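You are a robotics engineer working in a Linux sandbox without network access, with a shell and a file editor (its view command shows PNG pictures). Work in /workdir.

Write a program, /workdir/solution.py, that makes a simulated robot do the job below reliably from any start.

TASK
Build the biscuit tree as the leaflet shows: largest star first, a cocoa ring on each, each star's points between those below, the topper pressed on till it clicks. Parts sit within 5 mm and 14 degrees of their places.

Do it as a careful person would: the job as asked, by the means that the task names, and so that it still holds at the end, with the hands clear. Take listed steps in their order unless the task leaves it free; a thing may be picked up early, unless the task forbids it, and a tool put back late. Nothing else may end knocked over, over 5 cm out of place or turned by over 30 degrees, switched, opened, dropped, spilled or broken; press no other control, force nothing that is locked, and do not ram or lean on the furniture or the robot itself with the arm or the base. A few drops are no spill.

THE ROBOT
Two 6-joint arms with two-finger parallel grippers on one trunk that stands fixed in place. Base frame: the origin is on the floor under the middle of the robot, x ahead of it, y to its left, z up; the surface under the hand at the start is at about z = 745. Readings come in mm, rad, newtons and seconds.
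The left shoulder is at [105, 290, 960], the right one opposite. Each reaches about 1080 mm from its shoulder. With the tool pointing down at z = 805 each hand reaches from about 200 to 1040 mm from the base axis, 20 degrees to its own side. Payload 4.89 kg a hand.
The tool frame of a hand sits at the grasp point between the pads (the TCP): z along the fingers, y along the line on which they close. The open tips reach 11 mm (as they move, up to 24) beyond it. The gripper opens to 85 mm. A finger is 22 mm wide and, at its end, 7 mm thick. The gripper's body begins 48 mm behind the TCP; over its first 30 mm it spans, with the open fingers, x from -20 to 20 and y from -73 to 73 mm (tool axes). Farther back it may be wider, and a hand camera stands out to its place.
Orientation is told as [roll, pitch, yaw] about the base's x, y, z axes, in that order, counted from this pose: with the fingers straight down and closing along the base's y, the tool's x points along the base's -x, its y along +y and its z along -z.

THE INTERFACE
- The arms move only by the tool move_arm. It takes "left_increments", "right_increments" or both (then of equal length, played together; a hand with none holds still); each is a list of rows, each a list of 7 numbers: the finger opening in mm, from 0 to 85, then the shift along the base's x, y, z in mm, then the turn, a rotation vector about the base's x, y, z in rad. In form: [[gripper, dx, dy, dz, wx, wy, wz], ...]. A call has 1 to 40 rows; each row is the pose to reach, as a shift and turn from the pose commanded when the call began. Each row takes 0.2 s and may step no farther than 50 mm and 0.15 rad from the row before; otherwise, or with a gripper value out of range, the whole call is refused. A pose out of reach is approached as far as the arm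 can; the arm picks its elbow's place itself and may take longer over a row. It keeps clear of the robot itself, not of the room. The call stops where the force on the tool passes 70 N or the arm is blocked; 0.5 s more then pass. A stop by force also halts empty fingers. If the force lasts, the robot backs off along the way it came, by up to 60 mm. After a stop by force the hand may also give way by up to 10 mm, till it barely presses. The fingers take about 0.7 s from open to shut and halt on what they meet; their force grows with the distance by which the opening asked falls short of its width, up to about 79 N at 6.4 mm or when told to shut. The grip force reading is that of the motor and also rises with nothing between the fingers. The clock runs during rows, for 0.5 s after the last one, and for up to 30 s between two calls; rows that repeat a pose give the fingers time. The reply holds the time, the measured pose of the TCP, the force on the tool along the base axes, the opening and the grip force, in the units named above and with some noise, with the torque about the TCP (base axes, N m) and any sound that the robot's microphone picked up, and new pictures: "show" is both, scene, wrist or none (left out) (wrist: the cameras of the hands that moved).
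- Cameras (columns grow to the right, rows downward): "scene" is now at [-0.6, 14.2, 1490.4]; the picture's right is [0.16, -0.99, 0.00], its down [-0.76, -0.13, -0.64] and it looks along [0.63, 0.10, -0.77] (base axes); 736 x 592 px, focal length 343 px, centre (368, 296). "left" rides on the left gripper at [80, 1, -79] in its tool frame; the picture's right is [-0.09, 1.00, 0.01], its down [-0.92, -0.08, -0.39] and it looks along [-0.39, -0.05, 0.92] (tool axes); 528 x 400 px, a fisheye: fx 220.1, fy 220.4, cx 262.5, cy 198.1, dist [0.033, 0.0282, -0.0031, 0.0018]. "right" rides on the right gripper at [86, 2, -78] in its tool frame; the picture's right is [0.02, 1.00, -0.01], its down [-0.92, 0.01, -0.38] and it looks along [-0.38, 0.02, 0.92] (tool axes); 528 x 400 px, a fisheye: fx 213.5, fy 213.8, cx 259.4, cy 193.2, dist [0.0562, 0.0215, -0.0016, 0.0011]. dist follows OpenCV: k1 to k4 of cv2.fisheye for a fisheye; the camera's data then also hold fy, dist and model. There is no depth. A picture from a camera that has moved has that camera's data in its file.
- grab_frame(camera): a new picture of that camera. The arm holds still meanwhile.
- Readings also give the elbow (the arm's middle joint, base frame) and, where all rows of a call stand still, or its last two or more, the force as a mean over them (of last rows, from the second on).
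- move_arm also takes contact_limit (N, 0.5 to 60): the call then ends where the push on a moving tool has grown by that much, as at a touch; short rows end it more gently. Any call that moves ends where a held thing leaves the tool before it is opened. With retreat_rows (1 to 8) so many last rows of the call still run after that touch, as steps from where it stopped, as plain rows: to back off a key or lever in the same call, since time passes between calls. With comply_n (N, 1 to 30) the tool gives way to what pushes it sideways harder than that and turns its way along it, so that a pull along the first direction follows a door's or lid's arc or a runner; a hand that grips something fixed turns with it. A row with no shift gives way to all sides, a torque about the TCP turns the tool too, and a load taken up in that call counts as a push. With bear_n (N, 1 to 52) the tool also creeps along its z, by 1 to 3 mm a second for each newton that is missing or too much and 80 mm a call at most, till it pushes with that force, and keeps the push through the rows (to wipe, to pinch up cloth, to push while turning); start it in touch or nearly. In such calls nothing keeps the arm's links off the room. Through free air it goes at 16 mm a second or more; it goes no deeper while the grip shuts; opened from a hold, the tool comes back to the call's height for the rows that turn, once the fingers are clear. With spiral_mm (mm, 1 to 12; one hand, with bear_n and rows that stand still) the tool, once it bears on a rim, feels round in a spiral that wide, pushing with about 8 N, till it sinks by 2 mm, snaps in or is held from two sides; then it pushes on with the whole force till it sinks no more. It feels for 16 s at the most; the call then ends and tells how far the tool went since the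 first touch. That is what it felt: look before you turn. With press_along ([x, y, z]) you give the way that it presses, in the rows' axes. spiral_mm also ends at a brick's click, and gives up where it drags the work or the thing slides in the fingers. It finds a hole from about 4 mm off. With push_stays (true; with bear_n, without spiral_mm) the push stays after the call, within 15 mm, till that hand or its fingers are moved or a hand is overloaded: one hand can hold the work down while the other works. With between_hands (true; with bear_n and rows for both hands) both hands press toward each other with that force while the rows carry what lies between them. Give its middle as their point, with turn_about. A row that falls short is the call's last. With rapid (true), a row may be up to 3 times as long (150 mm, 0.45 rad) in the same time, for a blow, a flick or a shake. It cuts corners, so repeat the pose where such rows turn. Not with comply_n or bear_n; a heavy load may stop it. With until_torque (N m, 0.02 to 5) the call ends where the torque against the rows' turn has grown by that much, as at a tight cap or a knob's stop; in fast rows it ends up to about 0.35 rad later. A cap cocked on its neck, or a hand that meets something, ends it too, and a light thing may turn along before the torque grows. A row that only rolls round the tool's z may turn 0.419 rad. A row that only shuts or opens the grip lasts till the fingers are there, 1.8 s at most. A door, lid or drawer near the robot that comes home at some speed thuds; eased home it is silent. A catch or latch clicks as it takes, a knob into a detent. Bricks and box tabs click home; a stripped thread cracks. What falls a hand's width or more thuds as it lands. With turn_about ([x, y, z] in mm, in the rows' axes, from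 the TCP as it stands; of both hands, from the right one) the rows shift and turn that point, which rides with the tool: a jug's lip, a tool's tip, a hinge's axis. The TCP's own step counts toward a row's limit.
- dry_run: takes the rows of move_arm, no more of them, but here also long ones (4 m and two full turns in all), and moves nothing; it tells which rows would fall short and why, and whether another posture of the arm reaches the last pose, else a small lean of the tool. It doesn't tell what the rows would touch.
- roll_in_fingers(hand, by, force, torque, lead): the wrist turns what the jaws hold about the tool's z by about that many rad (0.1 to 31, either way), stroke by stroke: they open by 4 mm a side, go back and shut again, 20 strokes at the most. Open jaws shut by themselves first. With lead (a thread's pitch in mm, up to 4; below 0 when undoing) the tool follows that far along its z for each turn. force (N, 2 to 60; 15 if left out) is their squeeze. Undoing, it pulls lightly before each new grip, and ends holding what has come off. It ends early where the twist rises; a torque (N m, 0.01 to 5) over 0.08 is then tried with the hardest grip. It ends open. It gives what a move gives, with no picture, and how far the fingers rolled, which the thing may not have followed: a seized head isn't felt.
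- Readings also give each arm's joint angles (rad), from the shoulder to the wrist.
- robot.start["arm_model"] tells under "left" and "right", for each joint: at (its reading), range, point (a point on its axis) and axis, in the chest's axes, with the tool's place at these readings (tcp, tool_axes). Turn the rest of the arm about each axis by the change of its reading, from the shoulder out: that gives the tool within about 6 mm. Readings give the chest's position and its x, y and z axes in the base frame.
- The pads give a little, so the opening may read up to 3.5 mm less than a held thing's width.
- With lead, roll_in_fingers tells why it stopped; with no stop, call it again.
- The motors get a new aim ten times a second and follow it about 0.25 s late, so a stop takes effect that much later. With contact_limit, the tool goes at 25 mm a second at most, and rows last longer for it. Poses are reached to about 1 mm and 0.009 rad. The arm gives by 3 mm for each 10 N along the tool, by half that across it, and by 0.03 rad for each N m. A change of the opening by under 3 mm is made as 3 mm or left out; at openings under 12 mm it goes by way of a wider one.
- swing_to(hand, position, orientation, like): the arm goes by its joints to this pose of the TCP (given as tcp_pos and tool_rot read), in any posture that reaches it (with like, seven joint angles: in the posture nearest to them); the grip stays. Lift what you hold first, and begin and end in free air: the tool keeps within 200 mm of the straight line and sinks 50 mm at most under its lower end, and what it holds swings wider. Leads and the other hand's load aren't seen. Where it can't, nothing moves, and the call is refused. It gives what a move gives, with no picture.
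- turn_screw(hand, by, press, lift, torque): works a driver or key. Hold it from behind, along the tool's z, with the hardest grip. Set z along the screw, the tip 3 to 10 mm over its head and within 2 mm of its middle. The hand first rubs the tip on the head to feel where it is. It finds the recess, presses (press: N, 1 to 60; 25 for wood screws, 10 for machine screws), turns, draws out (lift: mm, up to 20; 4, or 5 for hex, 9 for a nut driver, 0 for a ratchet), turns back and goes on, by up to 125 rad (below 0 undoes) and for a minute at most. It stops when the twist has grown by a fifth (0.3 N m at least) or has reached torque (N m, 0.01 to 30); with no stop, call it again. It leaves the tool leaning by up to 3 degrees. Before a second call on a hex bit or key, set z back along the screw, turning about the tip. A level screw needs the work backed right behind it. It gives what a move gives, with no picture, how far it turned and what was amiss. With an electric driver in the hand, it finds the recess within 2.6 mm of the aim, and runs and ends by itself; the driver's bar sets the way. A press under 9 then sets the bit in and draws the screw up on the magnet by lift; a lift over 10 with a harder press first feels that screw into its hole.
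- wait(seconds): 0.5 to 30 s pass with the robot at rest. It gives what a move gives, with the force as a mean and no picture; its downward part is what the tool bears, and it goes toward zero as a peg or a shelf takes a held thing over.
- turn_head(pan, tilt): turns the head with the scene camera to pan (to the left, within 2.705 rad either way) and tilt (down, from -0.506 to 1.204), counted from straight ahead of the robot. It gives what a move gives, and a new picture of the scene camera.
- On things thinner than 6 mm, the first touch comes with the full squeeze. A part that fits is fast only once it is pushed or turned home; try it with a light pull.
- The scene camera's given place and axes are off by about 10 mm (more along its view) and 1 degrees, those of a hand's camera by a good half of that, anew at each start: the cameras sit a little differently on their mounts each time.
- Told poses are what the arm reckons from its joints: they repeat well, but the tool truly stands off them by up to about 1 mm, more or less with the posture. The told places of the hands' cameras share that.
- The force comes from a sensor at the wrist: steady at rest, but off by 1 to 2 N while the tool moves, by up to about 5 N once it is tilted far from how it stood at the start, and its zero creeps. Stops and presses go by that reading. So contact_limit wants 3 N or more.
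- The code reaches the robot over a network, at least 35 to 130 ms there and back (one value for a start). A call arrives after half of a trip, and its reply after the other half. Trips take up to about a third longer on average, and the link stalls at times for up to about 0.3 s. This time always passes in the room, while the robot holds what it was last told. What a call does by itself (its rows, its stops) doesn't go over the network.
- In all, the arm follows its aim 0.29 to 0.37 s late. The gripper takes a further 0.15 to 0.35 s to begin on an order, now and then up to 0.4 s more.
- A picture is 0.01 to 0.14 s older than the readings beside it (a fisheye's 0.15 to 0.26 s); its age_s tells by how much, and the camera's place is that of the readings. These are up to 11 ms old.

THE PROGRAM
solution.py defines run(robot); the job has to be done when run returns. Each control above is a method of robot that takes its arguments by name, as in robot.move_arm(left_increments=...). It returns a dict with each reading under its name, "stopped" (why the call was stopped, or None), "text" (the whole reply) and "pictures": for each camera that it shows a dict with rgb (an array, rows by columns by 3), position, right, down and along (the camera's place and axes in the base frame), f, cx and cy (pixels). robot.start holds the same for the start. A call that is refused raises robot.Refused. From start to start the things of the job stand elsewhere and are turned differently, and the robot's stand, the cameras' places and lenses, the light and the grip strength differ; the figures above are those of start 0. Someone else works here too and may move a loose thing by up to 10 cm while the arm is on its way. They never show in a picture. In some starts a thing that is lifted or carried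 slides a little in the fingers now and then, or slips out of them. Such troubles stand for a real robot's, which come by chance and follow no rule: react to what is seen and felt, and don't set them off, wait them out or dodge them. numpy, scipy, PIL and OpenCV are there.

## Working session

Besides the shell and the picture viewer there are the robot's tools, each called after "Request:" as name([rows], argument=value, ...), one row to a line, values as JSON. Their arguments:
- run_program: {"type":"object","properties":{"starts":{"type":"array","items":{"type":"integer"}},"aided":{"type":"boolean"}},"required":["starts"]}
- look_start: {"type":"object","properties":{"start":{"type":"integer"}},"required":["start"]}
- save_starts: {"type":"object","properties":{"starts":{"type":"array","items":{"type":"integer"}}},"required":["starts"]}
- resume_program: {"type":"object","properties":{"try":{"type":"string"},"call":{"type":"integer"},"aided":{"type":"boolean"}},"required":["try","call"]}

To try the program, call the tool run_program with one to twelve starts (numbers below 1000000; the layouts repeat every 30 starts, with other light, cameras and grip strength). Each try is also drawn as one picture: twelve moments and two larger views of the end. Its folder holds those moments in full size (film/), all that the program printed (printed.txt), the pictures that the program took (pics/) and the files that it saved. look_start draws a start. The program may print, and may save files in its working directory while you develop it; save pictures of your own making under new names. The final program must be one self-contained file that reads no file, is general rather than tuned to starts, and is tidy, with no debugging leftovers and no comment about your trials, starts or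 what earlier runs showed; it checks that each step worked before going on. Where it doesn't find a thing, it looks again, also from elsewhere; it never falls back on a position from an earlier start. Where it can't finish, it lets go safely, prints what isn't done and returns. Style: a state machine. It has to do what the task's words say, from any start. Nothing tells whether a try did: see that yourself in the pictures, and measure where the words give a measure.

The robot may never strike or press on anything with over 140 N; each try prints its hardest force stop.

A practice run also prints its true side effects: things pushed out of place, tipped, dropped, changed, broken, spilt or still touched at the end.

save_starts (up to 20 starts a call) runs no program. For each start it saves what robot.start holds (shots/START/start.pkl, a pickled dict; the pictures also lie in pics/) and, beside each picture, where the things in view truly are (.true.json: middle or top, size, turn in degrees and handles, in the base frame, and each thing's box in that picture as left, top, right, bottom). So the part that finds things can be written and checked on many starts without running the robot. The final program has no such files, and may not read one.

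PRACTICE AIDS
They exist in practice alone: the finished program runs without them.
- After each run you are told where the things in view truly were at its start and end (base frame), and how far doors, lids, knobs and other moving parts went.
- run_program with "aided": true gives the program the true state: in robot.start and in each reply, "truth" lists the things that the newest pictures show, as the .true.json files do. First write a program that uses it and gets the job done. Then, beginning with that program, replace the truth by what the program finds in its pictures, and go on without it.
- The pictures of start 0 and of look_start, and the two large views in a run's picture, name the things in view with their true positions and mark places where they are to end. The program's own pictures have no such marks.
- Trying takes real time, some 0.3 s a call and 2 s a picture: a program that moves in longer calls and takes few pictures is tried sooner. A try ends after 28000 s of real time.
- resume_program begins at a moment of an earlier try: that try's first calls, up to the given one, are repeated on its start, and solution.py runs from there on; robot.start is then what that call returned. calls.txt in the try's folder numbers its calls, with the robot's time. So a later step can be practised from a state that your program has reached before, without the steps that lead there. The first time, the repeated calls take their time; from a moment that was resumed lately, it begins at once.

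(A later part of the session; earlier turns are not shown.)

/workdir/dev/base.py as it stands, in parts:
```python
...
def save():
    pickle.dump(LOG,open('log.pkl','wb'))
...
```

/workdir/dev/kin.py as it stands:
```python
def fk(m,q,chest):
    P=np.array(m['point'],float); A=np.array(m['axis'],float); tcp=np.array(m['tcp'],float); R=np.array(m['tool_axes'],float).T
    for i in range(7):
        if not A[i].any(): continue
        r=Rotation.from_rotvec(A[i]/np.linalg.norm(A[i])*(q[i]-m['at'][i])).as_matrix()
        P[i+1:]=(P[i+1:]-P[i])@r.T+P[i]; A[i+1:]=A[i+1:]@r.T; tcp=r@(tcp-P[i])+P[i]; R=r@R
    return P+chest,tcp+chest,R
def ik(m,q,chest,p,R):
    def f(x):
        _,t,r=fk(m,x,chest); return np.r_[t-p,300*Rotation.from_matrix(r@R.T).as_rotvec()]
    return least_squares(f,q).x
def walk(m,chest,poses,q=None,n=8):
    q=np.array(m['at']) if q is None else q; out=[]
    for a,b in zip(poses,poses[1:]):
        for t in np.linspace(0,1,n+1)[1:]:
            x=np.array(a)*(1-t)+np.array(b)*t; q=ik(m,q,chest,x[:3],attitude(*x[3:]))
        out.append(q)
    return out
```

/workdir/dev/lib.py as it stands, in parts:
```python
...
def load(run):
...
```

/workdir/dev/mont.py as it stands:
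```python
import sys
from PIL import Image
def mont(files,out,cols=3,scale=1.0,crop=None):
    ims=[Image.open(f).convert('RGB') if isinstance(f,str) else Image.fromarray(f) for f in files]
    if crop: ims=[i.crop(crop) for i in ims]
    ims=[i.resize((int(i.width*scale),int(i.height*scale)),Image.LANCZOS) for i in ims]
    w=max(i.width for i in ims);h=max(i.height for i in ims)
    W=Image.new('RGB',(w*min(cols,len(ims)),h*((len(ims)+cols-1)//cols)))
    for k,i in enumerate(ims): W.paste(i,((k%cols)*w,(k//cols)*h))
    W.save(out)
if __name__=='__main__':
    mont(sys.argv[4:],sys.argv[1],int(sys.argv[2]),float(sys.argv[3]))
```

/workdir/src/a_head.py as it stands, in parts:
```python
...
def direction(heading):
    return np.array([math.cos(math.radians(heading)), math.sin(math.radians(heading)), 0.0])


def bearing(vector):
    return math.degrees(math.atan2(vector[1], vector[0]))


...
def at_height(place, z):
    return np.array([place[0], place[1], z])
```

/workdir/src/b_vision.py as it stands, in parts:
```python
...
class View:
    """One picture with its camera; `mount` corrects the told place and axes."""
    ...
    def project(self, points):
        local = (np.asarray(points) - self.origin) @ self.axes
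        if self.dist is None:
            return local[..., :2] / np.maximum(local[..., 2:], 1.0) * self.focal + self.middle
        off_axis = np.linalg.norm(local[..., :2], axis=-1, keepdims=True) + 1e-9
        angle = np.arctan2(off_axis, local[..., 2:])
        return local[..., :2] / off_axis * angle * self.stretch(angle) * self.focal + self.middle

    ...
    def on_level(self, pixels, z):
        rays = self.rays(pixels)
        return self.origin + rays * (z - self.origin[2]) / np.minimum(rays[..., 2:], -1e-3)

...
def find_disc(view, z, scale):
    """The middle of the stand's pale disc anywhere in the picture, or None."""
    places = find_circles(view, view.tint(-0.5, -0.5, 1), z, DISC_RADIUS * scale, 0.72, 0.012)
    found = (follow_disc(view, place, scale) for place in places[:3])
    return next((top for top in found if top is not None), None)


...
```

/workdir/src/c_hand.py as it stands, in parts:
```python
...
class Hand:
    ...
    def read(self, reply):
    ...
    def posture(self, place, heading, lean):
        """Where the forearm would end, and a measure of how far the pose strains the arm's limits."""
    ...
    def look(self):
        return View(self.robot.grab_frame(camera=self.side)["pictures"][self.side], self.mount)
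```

View /workdir/runs/023_start16/film.png

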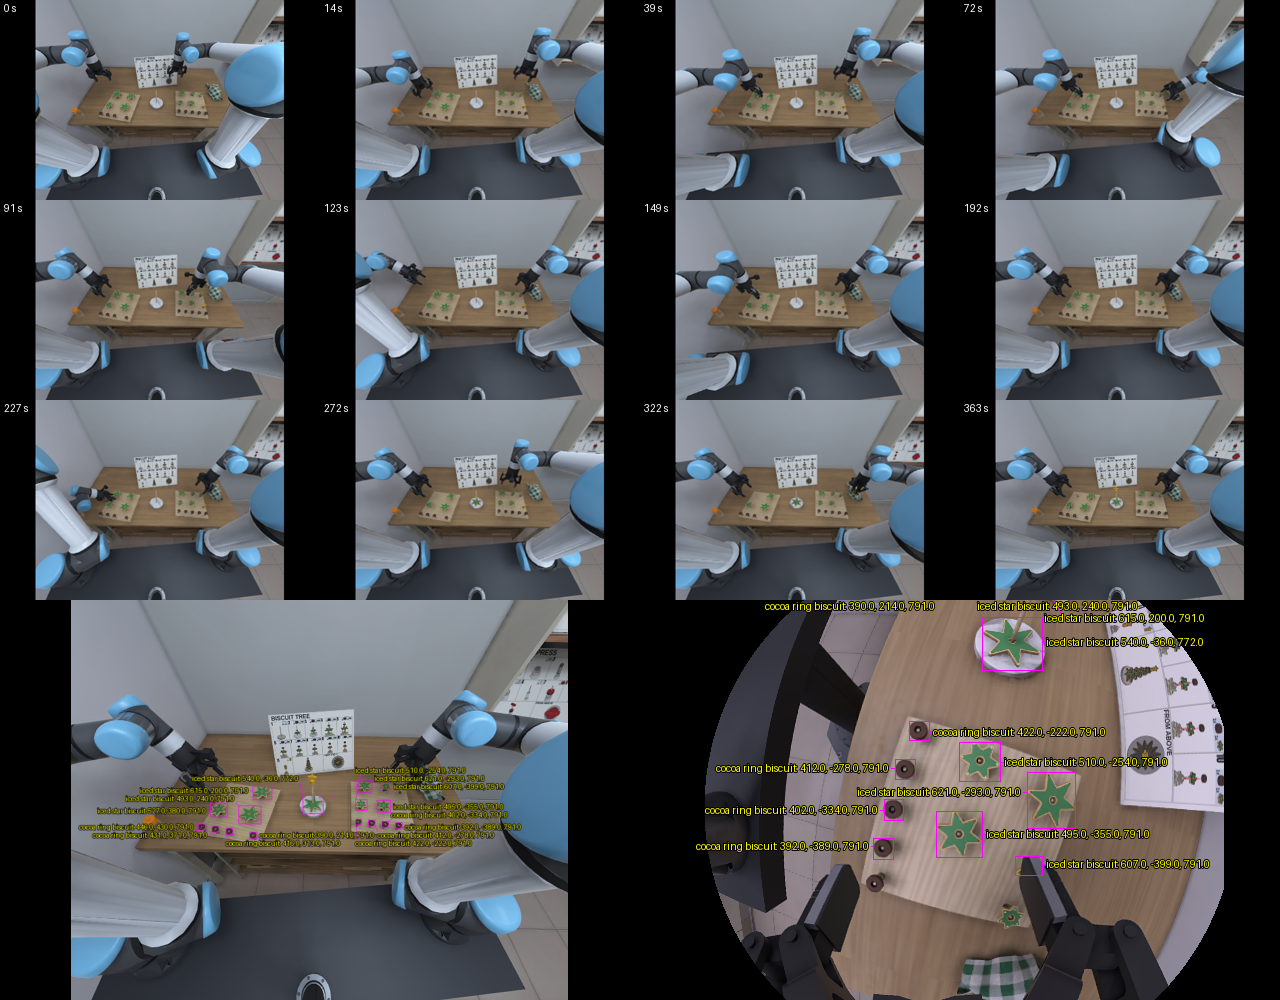

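```bash
cd /workdir && ls shots | tr '\n' ' '; cat > dev/t40.py <<'EOF'
exec(open('/workdir/dev/lib.py').read()); exec(open('/workdir/dev/kin.py').read())
st=pickle.load(open('/workdir/shots/46/start.pkl','rb'))
class R: start=st
h=Hand(R,'left'); m=st['arm_model']['left']; chest=np.array(st['chest position'])
print(np.array(m['point']), np.array(m['axis']), m['range'], h.foot)
d=pickle.load(open('/workdir/runs/023_start16/log.pkl','rb'))
for l in d['log']:
    if 40<l['n']<110: print(l['n'],l['tag'],l['side'],l['place'],round(l['heading']),round(l['lean']))
mid=np.array([548.13,-35.28,767]); n=direction(-12.32+90)
for p,hd,ln in (([652.8,389.5,968.3],271,44),([652.8,389.5,860],271,44),([652.8,389.5,968.3],271,38),([625,380,968.3],303,44)):
    f,s=h.posture(np.array(p),hd,ln)
    q=walk(m,chest,[[*h.place,h.heading,0],[*p,hd,ln]])[-1]
    P,t,_=fk(m,q,chest)
    print(p,hd,ln,'forearm',f,'strain',s,'left of stand',(f-mid)@n); print('  q',q); print('  joints left',(P-mid)@n); print(P)
EOF
python3 dev/t40.py
```

```text
0 1 10 11 2 3 4 42 43 44 45 46 47 48 49 5 50 51 52 53 6 60 61 62 63 64 65 66 67 7 8 9 [[ 60.  420.    0. ]
 [ 80.1 283.5   0. ]
 [ 80.1 283.5   0. ]
 [177.  430.2 408.5]
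 [557.3 486.3 331.7]
 [575.8 360.6 331.7]
 [674.7 375.3 231.6]] [[ 0.    0.   -1.  ]
 [-0.15  0.99  0.  ]
 [ 0.    0.    0.  ]
 [-0.15  0.99  0.  ]
 [ 0.15 -0.99  0.  ]
 [ 0.99  0.15 -0.  ]
 [ 0.   -0.    1.  ]] [[-2.96706, 2.96706], [-1.65806, 1.95477], [0.0, 0.0], [0.03491, 2.86234], [-1.15192, 4.76475], [-2.96706, 2.96706], [-3.05433, 3.05433]] [ 60.2 420.1 960.1]
42 survey right [ 506.7 -329.5  981.4] 100 30
44 survey right [ 529.2 -283.   981.4] 160 5
46 survey right [ 510.5 -307.9 1021.6] 110 10
48 survey right [ 470.3 -292.7  981.5] 40 5
52 locate left [551.9  -6.  982.6] 263 44
59 inspect left [544.2  -5.2 983.4] 263 44
61 check left [547.9  14.8 834.3] 263 44
65 search left [505.9 298.8 984.6] 260 30
67 search left [528.2 250.7 985.1] 200 5
69 search left [ 509.4  277.2 1024.9] 250 10
71 search left [468.5 261.8 984.6] 320 5
74 search right [ 488.3 -312.9  984.4] 100 30
76 search right [ 511.  -265.3  985.2] 160 5
78 search right [ 491.8 -291.3 1024.4] 110 10
80 search right [ 451.8 -276.7  984.9] 40 5
83 locate left [544.2  -5.2 982.3] 263 44
86 locate left [606.8 376.1 839.8] 303 44
106 take left [614.6 364.  806.4] 303 44
[652.8, 389.5, 968.3] 271 44 forearm [ 511.63  632.84 1179.23] strain 0.0 left of stand 644.9423554554626
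  q [-0.45  0.36 -0.    1.69  1.66  0.89  1.  ]
  joints left [340.78 232.39 232.39 427.3  643.42 543.6  533.33]
[[  60.2   420.1   960.1 ]
 [ 120.47  295.99  960.1 ]
 [ 120.47  295.99  960.1 ]
 [ 196.95  478.79 1358.24]
 [ 511.02  631.41 1180.1 ]
 [ 566.52  517.12 1180.12]
 [ 651.06  488.14 1070.44]]
[652.8, 389.5, 860] 271 44 forearm [ 511.63  632.84 1070.93] strain 0.0 left of stand 644.9423554554626
  q [-0.45  0.5  -0.    1.79  1.91  0.89  1.  ]
  joints left [340.78 232.39 232.39 462.17 643.42 543.6  533.33]
[[  60.2   420.1   960.1 ]
 [ 120.47  295.99  960.1 ]
 [ 120.47  295.99  960.1 ]
 [ 247.61  503.41 1332.38]
 [ 511.02  631.41 1071.8 ]
 [ 566.52  517.12 1071.82]
 [ 651.06  488.14  962.14]]
[652.8, 389.5, 968.3] 271 38 forearm [ 511.67  616.67 1187.68] strain 0.0 left of stand 629.1520234255694
  q [-0.42  0.33  0.    1.69  1.73  0.97  1.07]
  joints left [340.78 229.91 229.91 418.14 627.53 525.43 522.41]
[[  60.2   420.1   960.1 ]
 [ 116.76  294.26  960.1 ]
 [ 116.76  294.26  960.1 ]
 [ 190.16  470.9  1361.59]
 [ 510.92  615.17 1188.47]
 [ 563.01  499.28 1188.49]
 [ 651.26  476.92 1080.19]]
[625, 380, 968.3] 303 44 forearm [ 386.8   588.32 1132.75] strain 0.0 left of stand 574.8124524734784
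  q [-0.49  0.14 -0.    2.11  2.33  0.81  1.69]
  joints left [340.78 235.75 235.75 374.69 572.39 475.67 491.48]
[[  60.2   420.1   960.1 ]
 [ 125.2   298.4   960.1 ]
 [ 125.2   298.4   960.1 ]
 [ 116.83  442.44 1380.77]
 [ 385.63  586.09 1134.24]
 [ 445.48  474.02 1134.23]
 [ 571.26  462.73 1070.44]]
```

```bash
cd /workdir && ls shots/46 shots/46/pics; python3 -c "
import json;d=json.load(open('shots/46/pics/000_scene.true.json'));print(type(d)); print(json.dumps(d)[:1500])"; grep -h "blocked" runs/*/out.txt -l | tr '\n' ' '; grep -H -A1 "blocked" runs/*/out.txt | cut -c1-230 | head -40
```

```text
shots/46:
pics
start.pkl

shots/46/pics:
000_left.json
000_left.png
000_left.true.json
000_right.json
000_right.png
000_right.true.json
000_scene.json
000_scene.png
000_scene.true.json
<class 'dict'>
{"time_s": 0.0, "things": [{"name": "iced star biscuit", "centre": [645.0, 336.0, 791.0], "size": [89.0, 103.0, 8.0], "yaw": 137.0, "tilt": 0, "foot_top_z": [787.0, 795.0], "box": [206, 233, 248, 265]}, {"name": "cocoa ring biscuit", "centre": [446.0, 430.0, 791.0], "size": [26.0, 26.0, 8.0], "yaw": -104.0, "tilt": 0, "foot_top_z": [787.0, 795.0], "box": [159, 311, 173, 323]}, {"name": "iced star biscuit", "centre": [493.0, 241.0, 791.0], "size": [82.0, 95.0, 8.0], "yaw": 74.0, "tilt": 0, "foot_top_z": [787.0, 795.0], "box": [235, 280, 278, 315]}, {"name": "cocoa ring biscuit", "centre": [431.0, 371.0, 791.0], "size": [26.0, 26.0, 8.0], "yaw": -104.0, "tilt": 0, "foot_top_z": [787.0, 795.0], "box": [185, 316, 198, 328]}, {"name": "iced star biscuit", "centre": [615.0, 200.0, 791.0], "size": [76.0, 88.0, 8.0], "yaw": -113.0, "tilt": 0, "foot_top_z": [787.0, 795.0], "box": [262, 243, 299, 270]}, {"name": "cocoa ring biscuit", "centre": [416.0, 313.0, 791.0], "size": [26.0, 26.0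, 8.0], "yaw": -104.0, "tilt": 0, "foot_top_z": [787.0, 795.0], "box": [211, 321, 224, 333]}, {"name": "iced star biscuit", "centre": [621.0, -293.0, 791.0], "size": [69.0, 80.0, 8.0], "yaw": 139.0, "tilt": 0, "foot_top_z": [787.0, 795.0], "box": [466, 237, 495, 261]}, {"name": "cocoa ring biscuit", "centre": [390.0, 214.0, 791.0], "size": [26.0, 26.0, 8.0], "yaw": -104.0, "tilt": 0, "foot_top_z": [787.0, 795.0], "box": [256, 330, 269, 343]}, {"name": "iced star biscuit", "centre": [527.0, 380.0, 791.0], 
runs/013_start2/out.txt runs/023_start16/out.txt runs/013_start2/out.txt: 340.2 #197    !! move_arm stopped in row 14 (left hand): the arm was blocked (forearm on something outside); the commanded pose is now the measured one []
runs/013_start2/out.txt- 340.2 #197 Traceback (most recent call last):
--
runs/023_start16/out.txt: 121.2 #54    !! move_arm stopped in row 3 (left hand): the arm was blocked; the commanded pose is now the measured one []
runs/023_start16/out.txt- 121.2 #54 TROUBLE locate 0 the left hand did not get where it was sent left [652.8 389.5 968.3] h 270.98 gf 0.0
```

```bash
cd /workdir && cat src/b_vision.py
```

```text
# ---------------------------------------------------------------- seeing

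class View:
    """One picture with its camera; `mount` corrects the told place and axes."""

    def __init__(self, picture, mount=np.zeros(6)):
        self.picture = picture
        self.rgb = picture["rgb"]
        axes = np.column_stack([picture[name] for name in ("right", "down", "along")])
        self.origin = np.asarray(picture["position"]) + axes @ mount[:3]
        self.axes = axes @ Rotation.from_rotvec(mount[3:]).as_matrix()
        self.focal = np.array([picture["f"], picture.get("fy", picture["f"])])
        self.middle = np.array([picture["cx"], picture["cy"]]) - 0.5
        self.dist = picture["dist"] if picture.get("model") == "fisheye" else None

    def stretch(self, angle):
        return 1 + sum(k * angle ** (2 * i + 2) for i, k in enumerate(self.dist))

    def project(self, points):
        local = (np.asarray(points) - self.origin) @ self.axes
        if self.dist is None:
            return local[..., :2] / np.maximum(local[..., 2:], 1.0) * self.focal + self.middle
        off_axis = np.linalg.norm(local[..., :2], axis=-1, keepdims=True) + 1e-9
        angle = np.arctan2(off_axis, local[..., 2:])
        return local[..., :2] / off_axis * angle * self.stretch(angle) * self.focal + self.middle

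    def rays(self, pixels):
        flat = (np.asarray(pixels, float) - self.middle) / self.focal
        radius = np.linalg.norm(flat, axis=-1, keepdims=True) + 1e-9
        angle = np.arctan(radius)
        if self.dist is not None:
            for _ in range(15):
                angle = radius / self.stretch(angle)
        return np.concatenate([flat / radius * np.sin(angle), np.cos(angle)], axis=-1) @ self.axes.T

    def on_level(self, pixels, z):
        rays = self.rays(pixels)
        return self.origin + rays * (z - self.origin[2]) / np.minimum(rays[..., 2:], -1e-3)

    def mm_per_pixel(self, point):
        return np.linalg.norm(point - self.origin) / self.focal[0]

    def mix(self, red, green, blue):
        return self.rgb.astype(np.float32) @ np.float32([red, green, blue])

    def tint(self, red, green, blue):
        """A mix of the colours that does not depend on the brightness."""
        blurred = cv2.GaussianBlur(self.rgb.astype(np.float32), (0, 0), 0.7)
        return blurred @ np.float32([red, green, blue]) / (blurred.sum(axis=2) + 30)

    def colours(self, points):
        pixels = self.project(points)
        return np.stack([sample(self.rgb[..., c].astype(np.float32), pixels) for c in range(3)], axis=-1)

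    def patches(self, mask, z):
        """Middle, area and outline of each patch of the mask, laid on the level z."""
        contours, family = cv2.findContours(mask.astype(np.uint8), cv2.RETR_CCOMP, cv2.CHAIN_APPROX_NONE)
        for index, contour in enumerate(contours):
            if family[0, index, 3] >= 0 or len(contour) < 16 or self.rays(contour[:, 0])[:, 2].max() > -0.4:
                continue
            outline = self.on_level(contour[:, 0], z)
            moments = cv2.moments(outline[:, :2].astype(np.float32))
            if moments["m00"] > 50:
                middle = np.array([moments["m10"] / moments["m00"], moments["m01"] / moments["m00"], z])
                yield middle, moments["m00"], outline


def sample(field, pixels):
    return map_coordinates(field, [pixels[..., 1], pixels[..., 0]], order=1, mode="nearest")


def find_edges(view, field, points, outward, reach):
    """Where the field falls most steeply along each normal: pixel, normal and steepness."""
    pixels = view.project(points)
    normals = view.project(points + 0.1 * outward) - pixels
    normals /= np.linalg.norm(normals, axis=1, keepdims=True) + 1e-12
    reach = max(reach / view.mm_per_pixel(points.mean(axis=0)), 1.5)
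    steps = np.arange(-reach, reach + 0.01, 0.1)
    line = pixels[:, None] + normals[:, None] * steps[None, :, None]
    fall = sum(sample(field, line - normals[:, None] * d) - sample(field, line + normals[:, None] * d)
               for d in (0.4, 0.7, 1.0)) / 3
    best = np.argmax(fall * (1 - 0.2 * (steps / max(reach, 4.0)) ** 2), axis=1)
    rows = np.arange(len(points))
    inside = (best > 0) & (best < len(steps) - 1)
    return line[rows, best], normals, fall[rows, best] * inside


def fit_outline(view, field, outline, start, slack, reaches, least_fall):
    """Fits outline(values) -> (points, outward) to the edges of the field.

    `slack` tells how far each value may be off. Gives the values and the share of the
    outline that lies on an edge.
    """
    start, slack = np.asarray(start, float), np.asarray(slack, float)
    values = start
    for reach in reaches:
        found, normals, fall = find_edges(view, field, *outline(values), reach)
        strong = fall > max(least_fall, 0.25 * np.percentile(fall, 80))

        def misses(trial):
            return ((view.project(outline(trial)[0]) - found) * normals).sum(axis=1)

        values = least_squares(lambda trial: np.r_[misses(trial)[strong], 0.3 * (trial - start) / slack], values,
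                               loss="cauchy", f_scale=0.3 * reach, max_nfev=15).x
    return values, float(np.mean(strong & (np.abs(misses(values)) < 0.9)))


@dataclass(eq=False)
class Star:
    """A star by its icing: middle, heading of a point, radii of points and notches."""
    top: np.ndarray
    yaw: float
    outer: float
    inner: float
    slope: tuple = (0.0, 0.0)

    @property
    def size(self):
        return math.sqrt(abs(self.outer * self.inner))

    @property
    def girth(self):
        """A measure of size that the beads on the points hardly disturb."""
        return abs(self.inner) ** 0.8 * abs(self.outer) ** 0.2

    def outline(self):
        angles = np.radians(self.yaw + 30 * np.arange(13))
        radii = np.where(np.arange(13) % 2, self.inner, self.outer)
        corners = np.column_stack([radii * np.cos(angles), radii * np.sin(angles), np.zeros(13)])
        sides = np.diff(corners, axis=0)
        from_notch = np.linspace(0.12, 0.68, 7)
        shares = np.where(np.arange(12)[:, None] % 2, from_notch, 1 - from_notch)
        points = (corners[:12, None] + sides[:, None] * shares[..., None]).reshape(-1, 3)
        outward = np.repeat(np.cross(sides, UP) / np.linalg.norm(sides[0]), len(from_notch), axis=0)
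        tipped = Rotation.from_rotvec([*self.slope, 0.0], degrees=True).as_matrix()
        return self.top + points @ tipped.T, outward @ tipped.T


@dataclass(eq=False)
class Ring:
    top: np.ndarray
    yaw: float = 0.0
    slope: tuple = (0.0, 0.0)


@dataclass(eq=False)
class Spot:
    """A yellow patch that may be the topper."""
    top: np.ndarray


def lay(view, part, z):
    """The part that looks the same in this view but has its top at the height z."""
    share = (z - view.origin[2]) / (part.top[2] - view.origin[2])
    sizes = {"outer": share * part.outer, "inner": share * part.inner} if isinstance(part, Star) else {}
    return replace(part, top=view.origin + share * (part.top - view.origin), **sizes)


def icing(view):
    return view.mix(-1, 1, 0)


def find_stars(view, z):
    """The level stars in a picture, taking their tops to be at the height z."""
    greenness = view.tint(-1, 1, 0)
    stars = []
    for middle, area, rim in (patch for level in (0.035, 0.07, 0.01) for patch in view.patches(greenness > level, z)):
        if not 150 < area < 4500 or any(apart(middle, known.top) < 25 for known in stars):
            continue
        spokes = (rim - middle) @ [1, 1j, 0]
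        radii = np.abs(spokes)
        sixfold = np.mean((radii - radii.mean()) * np.exp(6j * np.angle(spokes)))
        if abs(sixfold) < 0.4 * radii.std():
            continue
        grown = area + len(rim) * view.mm_per_pixel(middle) ** 2 / 2
        outer = 1.1 * np.percentile(radii, 97) + 1
        star = measure_star(view, Star(middle, np.degrees(np.angle(sixfold)) / 6, outer, grown / (3 * outer)))
        stars += [star] if star else []
    return stars


def measure_star(view, rough):
    """Place, turn and shape of a level star whose height is known, or None."""
    def star(values):
        return Star(at_height(values, rough.top[2]), *values[2:])

    start = [*rough.top[:2], rough.yaw, rough.outer, rough.inner]
    values, share = fit_outline(view, icing(view), lambda v: star(v).outline(), start, 10.0, (3, 2, 1.2), 8)
    return star(values) if share > 0.7 else None


def follow_star(view, star):
    """The pose of a star of known shape near where it is expected, or None."""
    def moved(values):
        return replace(star, top=values[:3], yaw=values[3], slope=tuple(values[4:]))

    best, best_share = None, 0.6
    for reaches in ((4, 3, 2, 1.2), (1.2, 1.2), (10, 8, 6, 5, 4, 3, 2, 1.2)):
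        values, share = fit_outline(view, icing(view), lambda v: moved(v).outline(),
                                    [*star.top, star.yaw, *star.slope], [5, 5, 3, 10, 3, 3], reaches, 8)
        if share > best_share:
            best, best_share = moved(values), share
        if best_share > 0.85:
            break
    return best


CIRCLE = np.array([direction(a) for a in range(0, 360, 6)])


def drum_outline(view, top, radius, height, guess, spokes=CIRCLE):
    """The silhouette of an upright cylinder that stands near `guess`."""
    facing = spokes @ (view.origin - guess) > radius
    return top + radius * spokes - np.outer(facing, UP) * height, spokes


def find_circles(view, field, z, radius, bore, least):
    """Places on the level z, best first, where the field drops all round at the radius."""
    pitch = radius / 9
    reach = 1.6 * (view.origin[2] - z)
    x, y = np.meshgrid(*(np.arange(-reach, reach, pitch) + middle for middle in view.origin[:2]))
    grid = np.stack([x, y, np.full_like(x, z)], axis=-1)
    plan = sample(field, view.project(grid))
    offsets = np.add.outer(1j * np.arange(-14, 15), np.arange(-14, 15)) / 9
    inside = (abs(offsets) > bore) & (abs(offsets) < 0.95)
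    outside = (abs(offsets) > 1.1) & (abs(offsets) < 1.45)
    drops = []
    for turn in np.exp(2j * np.pi * np.arange(6) / 6):
        sector = abs(np.angle(offsets * turn)) < np.pi / 6
        kernel = (inside & sector) / np.sum(inside & sector) - (outside & sector) / np.sum(outside & sector)
        drops.append(cv2.filter2D(plan, -1, kernel))
    drops = np.sort(drops, axis=0)
    score = np.where(drops[1] > least, drops[:4].mean(axis=0), 0)
    peaks = (score == cv2.dilate(score, np.ones((21, 21), np.uint8))) & (score > least)
    return grid[peaks][np.argsort(-score[peaks])]


def follow_ring(view, ring, scale, spokes=CIRCLE, least_share=0.55, size_doubt=0.09):
    """The ring near where it is expected, or None; `spokes` point to the free parts of its rim."""
    def outline(values):
        return drum_outline(view, at_height(values, ring.top[2]), values[2], THICKNESS * scale, ring.top, spokes)

    radius = RING_RADIUS * scale
    darker, redder = view.mix(-0.4, -0.6, 0), view.mix(0.7, -1, 0)
    for field in (darker, redder):
        values, share = fit_outline(view, field, outline, [*ring.top[:2], radius], [5, 5, 1], (5, 3, 1.5), 5)
        top = at_height(values, ring.top[2])
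        fits = share > least_share and abs(values[2] / radius - 1) < size_doubt
        if fits and is_cocoa(view, top, scale) and is_dark(view, top, scale):
            return replace(ring, top=top)
    return None


def is_cocoa(view, top, scale):
    """Whether the face round a biscuit's hole is brown."""
    red, green, _ = np.median(view.colours(top + 0.72 * RING_RADIUS * scale * CIRCLE), axis=0)
    return red > green


def is_dark(view, top, scale):
    """Whether a ring's face at this place is darker than what lies around it."""
    face, around = (view.colours(top + share * RING_RADIUS * scale * CIRCLE)[:, 1] for share in (0.72, 1.7))
    return np.percentile(face, 65) < 0.7 * np.percentile(around, 85)


def is_plain(view, top, scale):
    """Whether a ring's face at this place looks the same all round."""
    face = view.colours(top + 0.72 * RING_RADIUS * scale * CIRCLE)[:, 1]
    return np.mean(np.abs(face - np.roll(face, 5))) < 0.12 * (np.median(face) + 10)


def find_rings(view, z, scale):
    darkness = -np.log(view.mix(0.2, 0.8, 0) + 10)
    places = find_circles(view, darkness, z, RING_RADIUS * scale, 0.55, 0.1)
    rings = (follow_ring(view, Ring(place), scale, least_share=0.76, size_doubt=0.18) for place in places[:25])
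    return [ring for ring in rings if ring and is_plain(view, ring.top, scale)]


def follow_disc(view, top, scale):
    """The middle of the stand's disc near `top`, or None."""
    def outline(values):
        return drum_outline(view, at_height(values, top[2]), values[2], DISC_HEIGHT * scale, top)

    radius = DISC_RADIUS * scale
    rough, _ = fit_outline(view, view.tint(-1, 0, 1), outline, [*top[:2], radius], [20, 20, 0.1], (8, 4), 0.01)
    values, share = fit_outline(view, view.mix(-0.6, 0, 1), outline, [*rough[:2], radius], 5.0, (4, 2.5, 2), 6)
    return at_height(values, top[2]) if share > 0.4 and abs(values[2] / radius - 1) < 0.1 else None


def find_disc(view, z, scale):
    """The middle of the stand's pale disc anywhere in the picture, or None."""
    places = find_circles(view, view.tint(-0.5, -0.5, 1), z, DISC_RADIUS * scale, 0.72, 0.012)
    found = (follow_disc(view, place, scale) for place in places[:3])
    return next((top for top in found if top is not None), None)


@dataclass
class Topper:
    """The middle of its socket's mouth, and its axes: x across the plate, z toward the tip."""
    foot: np.ndarray
    turn: Rotation

    @property
    def axis(self):
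        return self.turn.apply(UP)

    @property
    def yaw(self):
        return bearing(self.turn.apply([1, 0, 0]))

    def pieces(self, scale):
        """Corners of the convex pieces: the socket and the five points."""
        rim = SOCKET_RADIUS * CIRCLE[::2]
        pieces = [np.concatenate([rim, rim + SOCKET_HEIGHT * UP])]
        radii = PLATE_RADIUS * np.array([0.59, 1, 1, 0.59, 0.1])
        face = np.array([0, PLATE_THICKNESS / 2, 0])
        for point in range(5):
            angles = np.radians(72 * point + np.array([-36, -4.5, 4.5, 36, 180]))
            corners = np.column_stack([radii * np.sin(angles), 0 * radii, PLATE_MIDDLE + radii * np.cos(angles)])
            pieces.append(np.concatenate([corners + face, corners - face]))
        return [self.foot + self.turn.apply(scale * piece) for piece in pieces]


def yellowness(view):
    return view.tint(0.6, 0.4, -1)


class Silhouette:
    """The yellow patch that a picture shows at a place."""
    SPAN = 110

    def __init__(self, view, place):
        self.view = view
        self.corner = np.round(view.project(place)) - self.SPAN // 2
        field = cv2.getRectSubPix(yellowness(view), (self.SPAN, self.SPAN), tuple(self.corner + (self.SPAN - 1) / 2))
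        radii = np.hypot(*(np.indices(field.shape) - self.SPAN // 2)) * view.mm_per_pixel(place)
        yellow, ground = np.percentile(field[radii < 12], 85), np.median(field[(radii > 20) & (radii < 35)])
        cover = np.clip((field - ground) / max(yellow - ground, 0.04) * 1.6 - 0.3, 0, 1)
        _, labels = cv2.connectedComponents((cover > 0.5).astype(np.uint8))
        own = labels == 1 + np.argmax(np.bincount(labels[radii < 12], minlength=2)[1:])
        self.cover = cover * cv2.dilate(own.astype(np.uint8), np.ones((5, 5), np.uint8))

    def misses(self, pieces):
        drawn = np.zeros((4 * self.SPAN, 4 * self.SPAN), np.uint8)
        for piece in pieces:
            pixels = 16 * (4 * (self.view.project(piece) - self.corner) + 1.5)
            cv2.fillConvexPoly(drawn, cv2.convexHull(np.round(pixels).astype(np.int32)), 255, cv2.LINE_8, 4)
        drawn = cv2.resize(drawn, (self.SPAN, self.SPAN), interpolation=cv2.INTER_AREA) / 255
        return (cv2.GaussianBlur(drawn, (0, 0), 1.0) - self.cover).ravel()


def spot_toppers(view, z):
    """Yellow patches of about the topper's size, the yellowest first."""
    field = yellowness(view)
    spots = []
    for level in np.arange(0.4, 0.15, -0.03):
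        mask = cv2.morphologyEx((field > level).astype(np.uint8), cv2.MORPH_OPEN, np.ones((3, 3), np.uint8))
        for middle, area, _ in view.patches(mask, z):
            if 300 < area < 1500 and all(apart(middle, spot.top) > 30 for spot in spots):
                spots.append(Spot(middle))
    return spots


def measure_topper(views, middle, scale):
    """The topper near `middle`, standing or lying, from its silhouettes; or None."""
    silhouettes = [Silhouette(view, middle) for view in views]

    def posed(values, turn):
        turn = Rotation.from_rotvec(3 * values[3:], degrees=True) * turn
        return Topper(middle + values[:3] - turn.apply(21 * scale * UP), turn)

    def misses(values, turn):
        pieces = posed(values, turn).pieces(scale)
        return np.concatenate([silhouette.misses(pieces) for silhouette in silhouettes])

    def refine(values, turn, free, rounds):
        for _ in range(rounds):
            miss = misses(values, turn)
            slopes = np.column_stack([(misses(values + 0.5 * unit, turn) - misses(values - 0.5 * unit, turn))
                                      for unit in np.eye(6)[:free]])
            values = values - np.eye(6)[:, :free] @ np.linalg.solve(slopes.T @ slopes + np.eye(free), slopes.T @ miss)
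        return np.abs(misses(values, turn)).sum(), values, turn

    turns = [(0, heading) for heading in range(0, 180, 20)] + [(100, heading) for heading in range(0, 360, 20)]
    trials = [refine(np.zeros(6), Rotation.from_euler("xz", turn, degrees=True), 3, 3) for turn in turns]
    trials.sort(key=lambda trial: trial[0])
    miss, values, turn = min((refine(*trial[1:], 6, 15) for trial in trials[:4]), key=lambda trial: trial[0])
    return posed(values, turn) if miss < 0.2 * sum(silhouette.cover.sum() for silhouette in silhouettes) else None


def follow_socket(view, foot, scale):
    """The foot of an upright topper near where it is expected, by the near rim of its socket; or None."""
    spokes = CIRCLE[CIRCLE @ direction(bearing(view.origin - foot)) > 0.6]

    def outline(values):
        return at_height(values, foot[2]) + SOCKET_RADIUS * scale * spokes, spokes

    values, share = fit_outline(view, yellowness(view), outline, foot[:2], 5.0, (4, 2.5, 1.5), 0.01)
    return at_height(values, foot[2]) if share > 0.6 else None
```

```bash
cd /workdir && cat > dev/t41.py <<'EOF'
exec(open('/workdir/dev/lib.py').read())
ims=[]
L={}
for s in list(range(12))+list(range(42,54)):
    st=pickle.load(open(f'/workdir/shots/{s}/start.pkl','rb'))
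    T={}
    for c in ('scene','left','right'):
        for t in json.load(open(f'/workdir/shots/{s}/pics/000_{c}.true.json'))['things']: T[tuple(t['centre'])]=t
    T=list(T.values())
    z=T[0]['centre'][2]+4.2
    disc=None
    for c in ('left','right','scene'):
        disc=find_disc(View(st['pictures'][c]),z-27.4,1.0)
        if disc is not None: break
    rings=[t for t in T if 'ring' in t['name']]
    yaws=[]
    for side in (1,-1):
        row=sorted([np.array(t['centre']) for t in rings if (t['centre'][1]-disc[1])*side>0],key=lambda p:p[1])
        yaws.append(bearing(row[-1]-row[0])-90)
    yaw=np.mean(yaws)
    L[s]=(disc,yaw,T,z)
    v=View(st['pictures']['scene'])
    im=v.rgb.copy()
    for d,col in ((600,(0,255,0)),(700,(255,0,0)),(800,(0,0,255))):
        pts=np.array([at_height(disc,z-46)+d*direction(yaw+90)+k*direction(yaw) for k in range(-300,400,20)])
        for p in v.project(pts): cv2.circle(im,(int(p[0]),int(p[1])),1,col,-1)
    im=im[130:400,0:400].copy(); cv2.putText(im,f'{s} yaw {yaw:.0f} ({yaws[0]:.0f},{yaws[1]:.0f})',(5,15),0,0.5,(255,255,0),1)
    ims.append(im); print(s,disc,np.round(yaws),len(T))
pickle.dump(L,open('/workdir/dev/layouts.pkl','wb'))
for k in (0,1):
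    Image.fromarray(np.vstack([np.hstack(ims[12*k+4*r:12*k+4*r+4]) for r in range(3)])).save(f'/tmp/wall{k}.png')
EOF
python3 dev/t41.py
```

```text
0 [562.23 163.69 763.8 ] [ 7. 12.] 16
1 [605.52  80.89 762.8 ] [8. 2.] 16
2 [632.84  68.83 774.8 ] [ 8. 17.] 16
3 [596.43 184.87 757.8 ] [-3. -6.] 16
4 [621.48 -15.68 773.8 ] [3. 4.] 16
5 [591.29 -36.32 762.8 ] [-10.  -5.] 16
6 [661.32 -70.45 773.8 ] [13.  4.] 16
7 [606.47  27.67 756.8 ] [7. 5.] 16
8 [507.38 151.92 757.8 ] [ 0. 10.] 16
9 [653.77  23.99 755.8 ] [-3. -8.] 16
10 [635.    79.73 759.8 ] [12.  4.] 16
11 [614.71 -76.12 766.8 ] [13.  8.] 16
42 [666.23 -83.23 765.8 ] [-18.   8.] 16
43 [638.39  49.37 767.8 ] [-11.  -2.] 16
44 [551.14 -72.56 758.8 ] [  8. -10.] 16
45 [567.74  79.04 754.8 ] [ -1. -15.] 16
46 [547.4 -40.4 767.8] [-15. -10.] 16
47 [683.32 -36.27 756.8 ] [-7. -8.] 16
48 [570.72  57.93 774.8 ] [-5.  5.] 16
49 [640.17  -4.74 770.8 ] [8. 6.] 16
50 [570.16 -72.38 761.8 ] [  4. -12.] 16
51 [523.1  110.44 764.8 ] [6. 1.] 16
52 [548.47  86.07 758.8 ] [1. 0.] 16
53 [598.82  31.18 763.8 ] [17.  2.] 16
```

View /tmp/wall1.png

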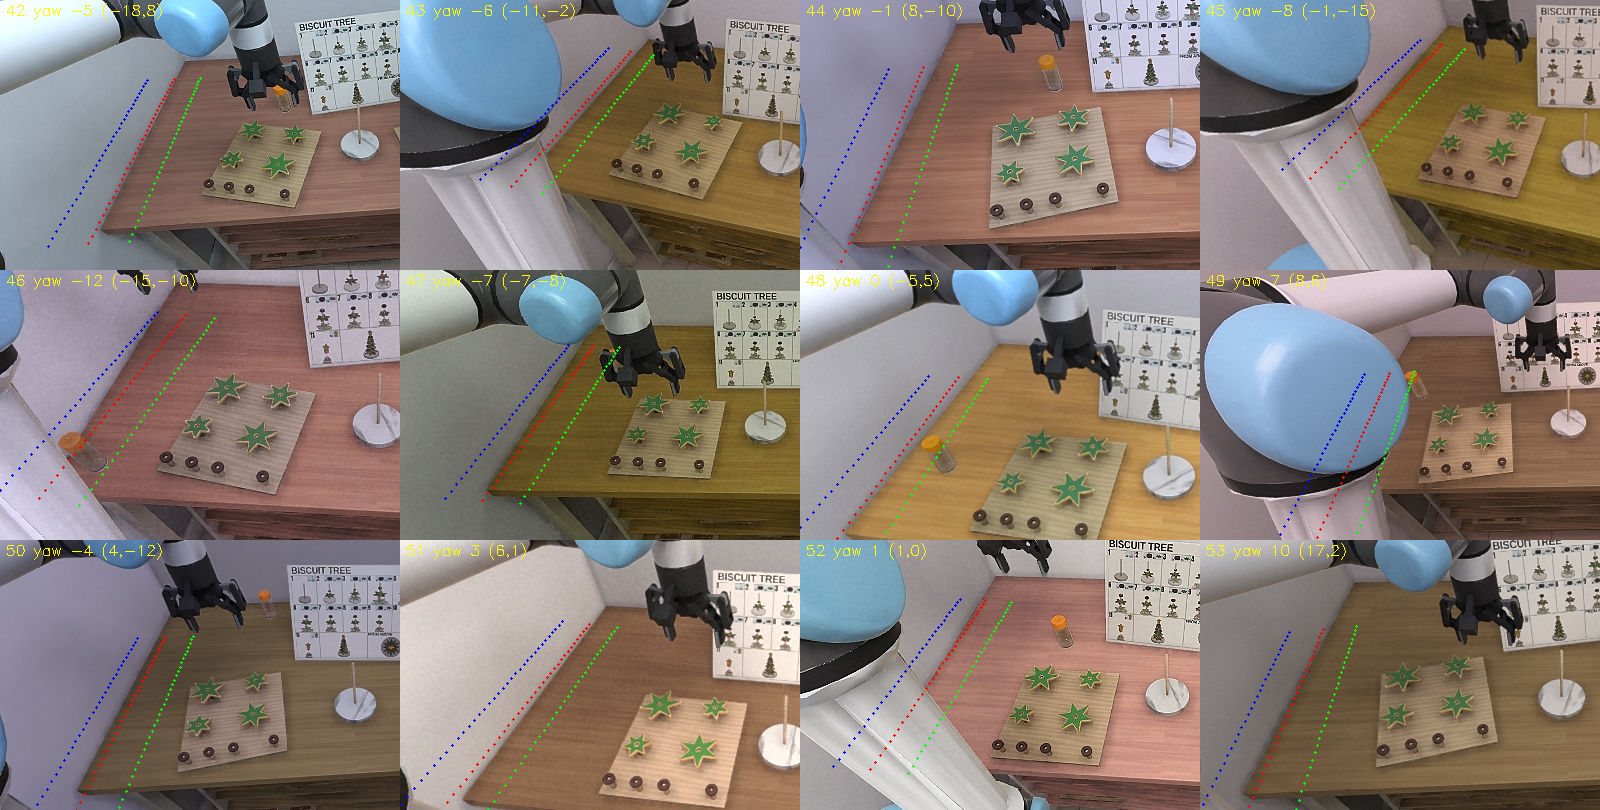

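```bash
cd /workdir && cp solution.py /tmp/solution_dev.py && sed -n 49,56p runs/023_start16/calls.txt && cat > solution.py <<'EOF'
import numpy as np
def run(robot):
    print(robot.start['text'][:1500])
    r=robot.turn_head(pan=0.9,tilt=0.55)
    r=robot.wait(seconds=1.0); print({k:r[k] for k in r if k.startswith('left')})
    for i in range(4):
        r=robot.move_arm(left_increments=[[85,0,0,-5,0,0,0],[85,0,0,-10,0,0,0],[85,0,0,-10,0,0,0]])
        print(r['stopped'],r['left_tcp_pos'],r['left_wrist_force'],r['left_joint angles'])
    r=robot.turn_head(pan=0.7,tilt=0.5)
EOF
```

```text
49 109.3 s move_arm
50 113.1 s move_arm
51 116.2 s move_arm
52 116.3 s grab_frame
53 120.1 s move_arm
54 121.2 s move_arm
55 122.7 s wait
56 123.8 s move_arm
```

Request:
resume_program(try="023_start16", call=53)

```text
start 16: the program ran to its end; ended at 130 s after 7 calls; force stops 0; side effects: none; picture: runs/024_start16/film.png
truly, at the start (base frame, mm): iced star biscuit middle [645.0, 336.0, 791.0], turned 137.0 degrees; cocoa ring biscuit middle [446.0, 430.0, 791.0], turned -104.0 degrees; iced star biscuit middle [493.0, 240.0, 791.0], turned 74.0 degrees; cocoa ring biscuit middle [431.0, 371.0, 791.0], turned -104.0 degrees; iced star biscuit middle [615.0, 200.0, 791.0], turned -113.0 degrees; cocoa ring biscuit middle [416.0, 313.0, 791.0], turned -104.0 degrees; iced star biscuit middle [621.0, -293.0, 791.0], turned 139.0 degrees; cocoa ring biscuit middle [390.0, 214.0, 791.0], turned -104.0 degrees; iced star biscuit middle [527.0, 380.0, 791.0], turned 93.0 degrees; cocoa ring biscuit middle [422.0, -222.0, 791.0], turned -100.0 degrees; iced star biscuit middle [495.0, -355.0, 791.0], turned -43.0 degrees; cocoa ring biscuit middle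 [412.0, -278.0, 791.0], turned -100.0 degrees; iced star biscuit middle [510.0, -254.0, 791.0], turned -34.0 degrees; cocoa ring biscuit middle [402.0, -334.0, 791.0], turned -100.0 degrees; iced star biscuit middle [607.0, -399.0, 791.0], turned -23.0 degrees; cocoa ring biscuit middle [392.0, -389.0, 791.0], turned -100.0 degrees
truly, at the end (base frame, mm): iced star biscuit middle [645.0, 336.0, 791.0], turned 137.0 degrees; cocoa ring biscuit middle [446.0, 430.0, 791.0], turned -104.0 degrees; iced star biscuit middle [493.0, 240.0, 791.0], turned 74.0 degrees; cocoa ring biscuit middle [431.0, 371.0, 791.0], turned -104.0 degrees; iced star biscuit middle [615.0, 200.0, 791.0], turned -113.0 degrees; cocoa ring biscuit middle [416.0, 313.0, 791.0], turned -104.0 degrees; iced star biscuit middle [621.0, -293.0, 791.0], turned 139.0 degrees; cocoa ring biscuit middle [390.0, 214.0, 791.0], turned -104.0 degrees; iced star biscuit middle [527.0, 380.0, 791.0], turned 93.0 degrees; cocoa ring biscuit middle [422.0, -222.0, 791.0], turned -100.0 degrees; iced star biscuit middle [495.0, -355.0, 791.0], turned -43.0 degrees; cocoa ring biscuit middle [412.0, -278.0, 791.0], turned -100.0 degrees; iced star biscuit middle [510.0, -254.0, 791.0], turned -34.0 degrees; cocoa ring biscuit middle [402.0, -334.0, 791.0], turned -100.0 degrees; iced star biscuit middle [607.0, -399.0, 791.0], turned -23.0 degrees; cocoa ring biscuit middle [392.0, -389.0, 791.0], turned -100.0 degrees
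clock: 120.1
left_tcp_pos: [653.4, 389.0, 977.8]
left_tool_rot: [-0.002, 0.768, 1.583]
left_wrist_force: [0.0, -1.5, 2.0]
left_ft_torque: [0.38, 0.0, 0.01]
left_finger_gap: 85.2
left_grasp_force: 0.1
left_joint angles: [-0.452, 0.349, 0.0, 1.67, 1.63, 0.888, 0.991]
left_elbow: [194.0, 476.9, 1358.9]
right_tcp_pos: [479.7, -349.9, 992.2]
right_tool_rot: [0.004, 0.437, -1.396]
right_wrist_force: [1.3, 0.3, 0.2]
right_ft_torque: [-0.04, 0.16, 0.06]
right_finger_gap: 85.2
right_grasp_force: 0.0
right_joint angles: [-0.38, -0.105, 0.0, 2.059, 1.717, 1.203, 0.97]
right_elbow: [22.1, -396.9, 1383.1]
left joints allow a turn about the tool's z of: [4.014, -1.92]
the left forearm leant on something, up to 25 N
chest position: [0.4, -0.7, 959.9]
chest axes: [[1.0, -0.0001, -0.0004], [0.0001, 1.0, 0.0006], [0.0004, -0.0006, 1.0]]
head pan, tilt: [-0.077, 0.923]
{'left_tcp_pos': [653.3, 389.1, 978.0], 'left_tool_rot': [-0.001, 0.77, 1.586], 'left_wrist_force': [-0.3, -1.9, 2.2], 'left_mean force': [-0.22, -1.62, 2.23], 'left_ft_torque': [0.42, -0.02, 0.02], 'left_finger_gap': 85.2, 'left_grasp_force': 0.1, 'left_joint angles': [-0.452, 0.349, 0.0, 1.67, 1.634, 0.888, 0.997], 'left_elbow': [194.0, 476.9, 1358.9]}
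None [653.5, 389.5, 968.5] [-0.1, -1.6, 2.6] [-0.454, 0.36, 0.0, 1.684, 1.656, 0.888, 0.997]
None [653.3, 389.6, 958.2] [-0.5, -1.7, 2.8] [-0.454, 0.37, 0.0, 1.698, 1.682, 0.888, 0.995]
None [653.2, 389.8, 948.7] [-0.3, -1.4, 2.2] [-0.454, 0.382, 0.0, 1.709, 1.705, 0.888, 0.995]
None [653.0, 389.8, 938.3] [-0.4, -2.0, 2.5] [-0.454, 0.393, 0.0, 1.723, 1.728, 0.888, 0.995]
```

```bash
cd /workdir && ls runs/024_start16 runs/024_start16/pics; grep -rl "leant" runs/*/*.txt | head; python3 - <<'EOF'
from PIL import Image; import glob
f=sorted(glob.glob('/workdir/runs/024_start16/pics/*scene.png')); print(f)
ims=[Image.open(x) for x in f[-2:]]
m=Image.new('RGB',(1472,592)); [m.paste(im,(736*i,0)) for i,im in enumerate(ims)]; m.save('/tmp/m.png')
EOF
```

```text
runs/024_start16:
calls.txt
film
film.png
pics
printed.txt
solution.py

runs/024_start16/pics:
068_scene.json
068_scene.png
075_scene.json
075_scene.png
runs/024_start16/printed.txt
['/workdir/runs/024_start16/pics/068_scene.png', '/workdir/runs/024_start16/pics/075_scene.png']
```

View /tmp/m.png

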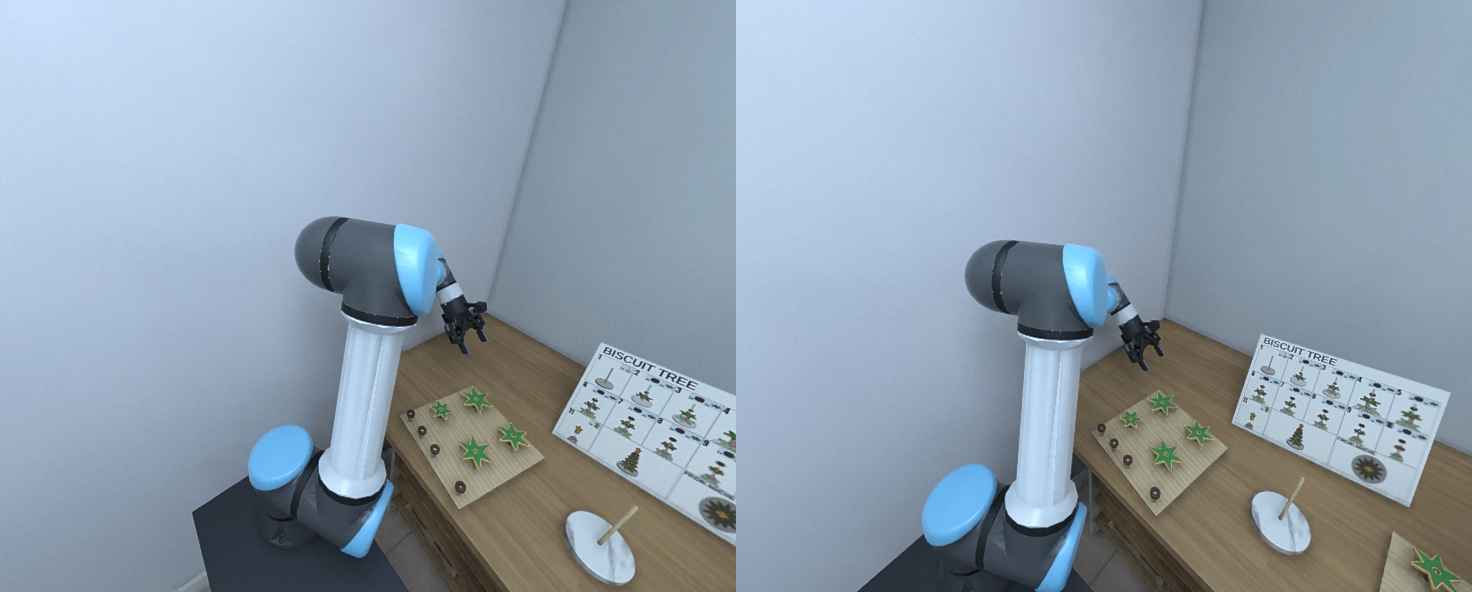

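```bash
cd /workdir && cat > dev/t42.py <<'EOF'
exec(open('/workdir/dev/lib.py').read())
for name,pts in (('075',[(430,320),(352,370),(735,446),(600,388)]),('068',[(488,313),(400,356),(600,400)])):
    c=json.load(open(f'/workdir/runs/024_start16/pics/{name}_scene.json')); c['rgb']=np.array(Image.open(f'/workdir/runs/024_start16/pics/{name}_scene.png').convert('RGB'))
    v=View(c); P=v.on_level(np.array(pts,float),748.5); print(P, bearing(P[0]-P[1]), bearing(P[0]-P[2]))
    print('disc',find_disc(v,767.5,1.0))
    n=direction(bearing(P[0]-P[1])+90); print('stand to edge',(P[0]-[540,-36,0])@n,'forearm to edge',(P[0]-[511,631,0])@n)
    if name=='075':
        im=cv2.resize(v.rgb[200:500,250:650],None,fx=3,fy=3,interpolation=cv2.INTER_CUBIC); Image.fromarray(im).save('/tmp/m.png')
EOF
python3 dev/t42.py; tail -8 runs/013_start2/out.txt | cut -c1-200; grep -n "survey\|CHOOSE" runs/013_start2/out.txt | cut -c1-200
```

```text
[[1092.17  587.85  748.5 ]
 [ 589.55  645.37  748.5 ]
 [1073.94 -415.09  748.5 ]
 [1092.42  -94.83  748.5 ]] -6.528500588015407 88.9590088086951
disc [504.42 -29.77 767.5 ]
stand to edge 682.588415187839 forearm to edge 23.21085409893412
[[1107.24  590.38  748.5 ]
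 [ 582.31  640.14  748.5 ]
 [ 948.37   90.29  748.5 ]] -5.414891209350477 72.37577901779366
disc [504.74 -34.12 767.5 ]
stand to edge 677.1130793820948 forearm to edge 15.826230107770952
    hand.go(at_height(place, z), heading, lean)
    ~~~~~~~^^^^^^^^^^^^^^^^^^^^^^^^^^^^^^^^^^^^
  File "solution.py", line 976, in go
    r=_go(self,place,heading,lean,**kw)
  File "solution.py", line 497, in go
    raise Trouble(f"the {self.side} hand did not get where it was sent")
<run_path>.Trouble: the left hand did not get where it was sent

1:  51.0 #26 survey scale 1.041 rack 801.53 yaw 12.8 disc [633.73  56.13 772.91] [32.89 31.32 28.78 26.42 24.66 22.87 20.74 18.96 16.94] [array([-2.02,  3.46,  0.64]), array([-0.21, -3.37, -5.28])]
2:  51.0 #26 CHOOSE 0 Star [538.2 335.7 800.6] yaw 1.3 sl [0. 0.] tw -17 lean 44 w 54.6
11: 129.9 #69 CHOOSE 1 Ring [ 522.1 -173.1  802.1] yaw 16.7 sl [0. 0.] tw 22 lean 54 w 26.5
20: 200.0 #112 CHOOSE 2 Star [ 745.1 -143.9  802.1] yaw 3.7 sl [0. 0.] tw -17 lean 44 w 51.9
29: 267.0 #153 CHOOSE 3 Ring [448.9 267.  800.6] yaw 8.9 sl [0. 0.] tw 22 lean 54 w 26.5
38: 334.8 #195 CHOOSE 4 Star [647.1 493.1 800.6] yaw 55.4 sl [0. 0.] tw -18 lean 44 w 47.5
```

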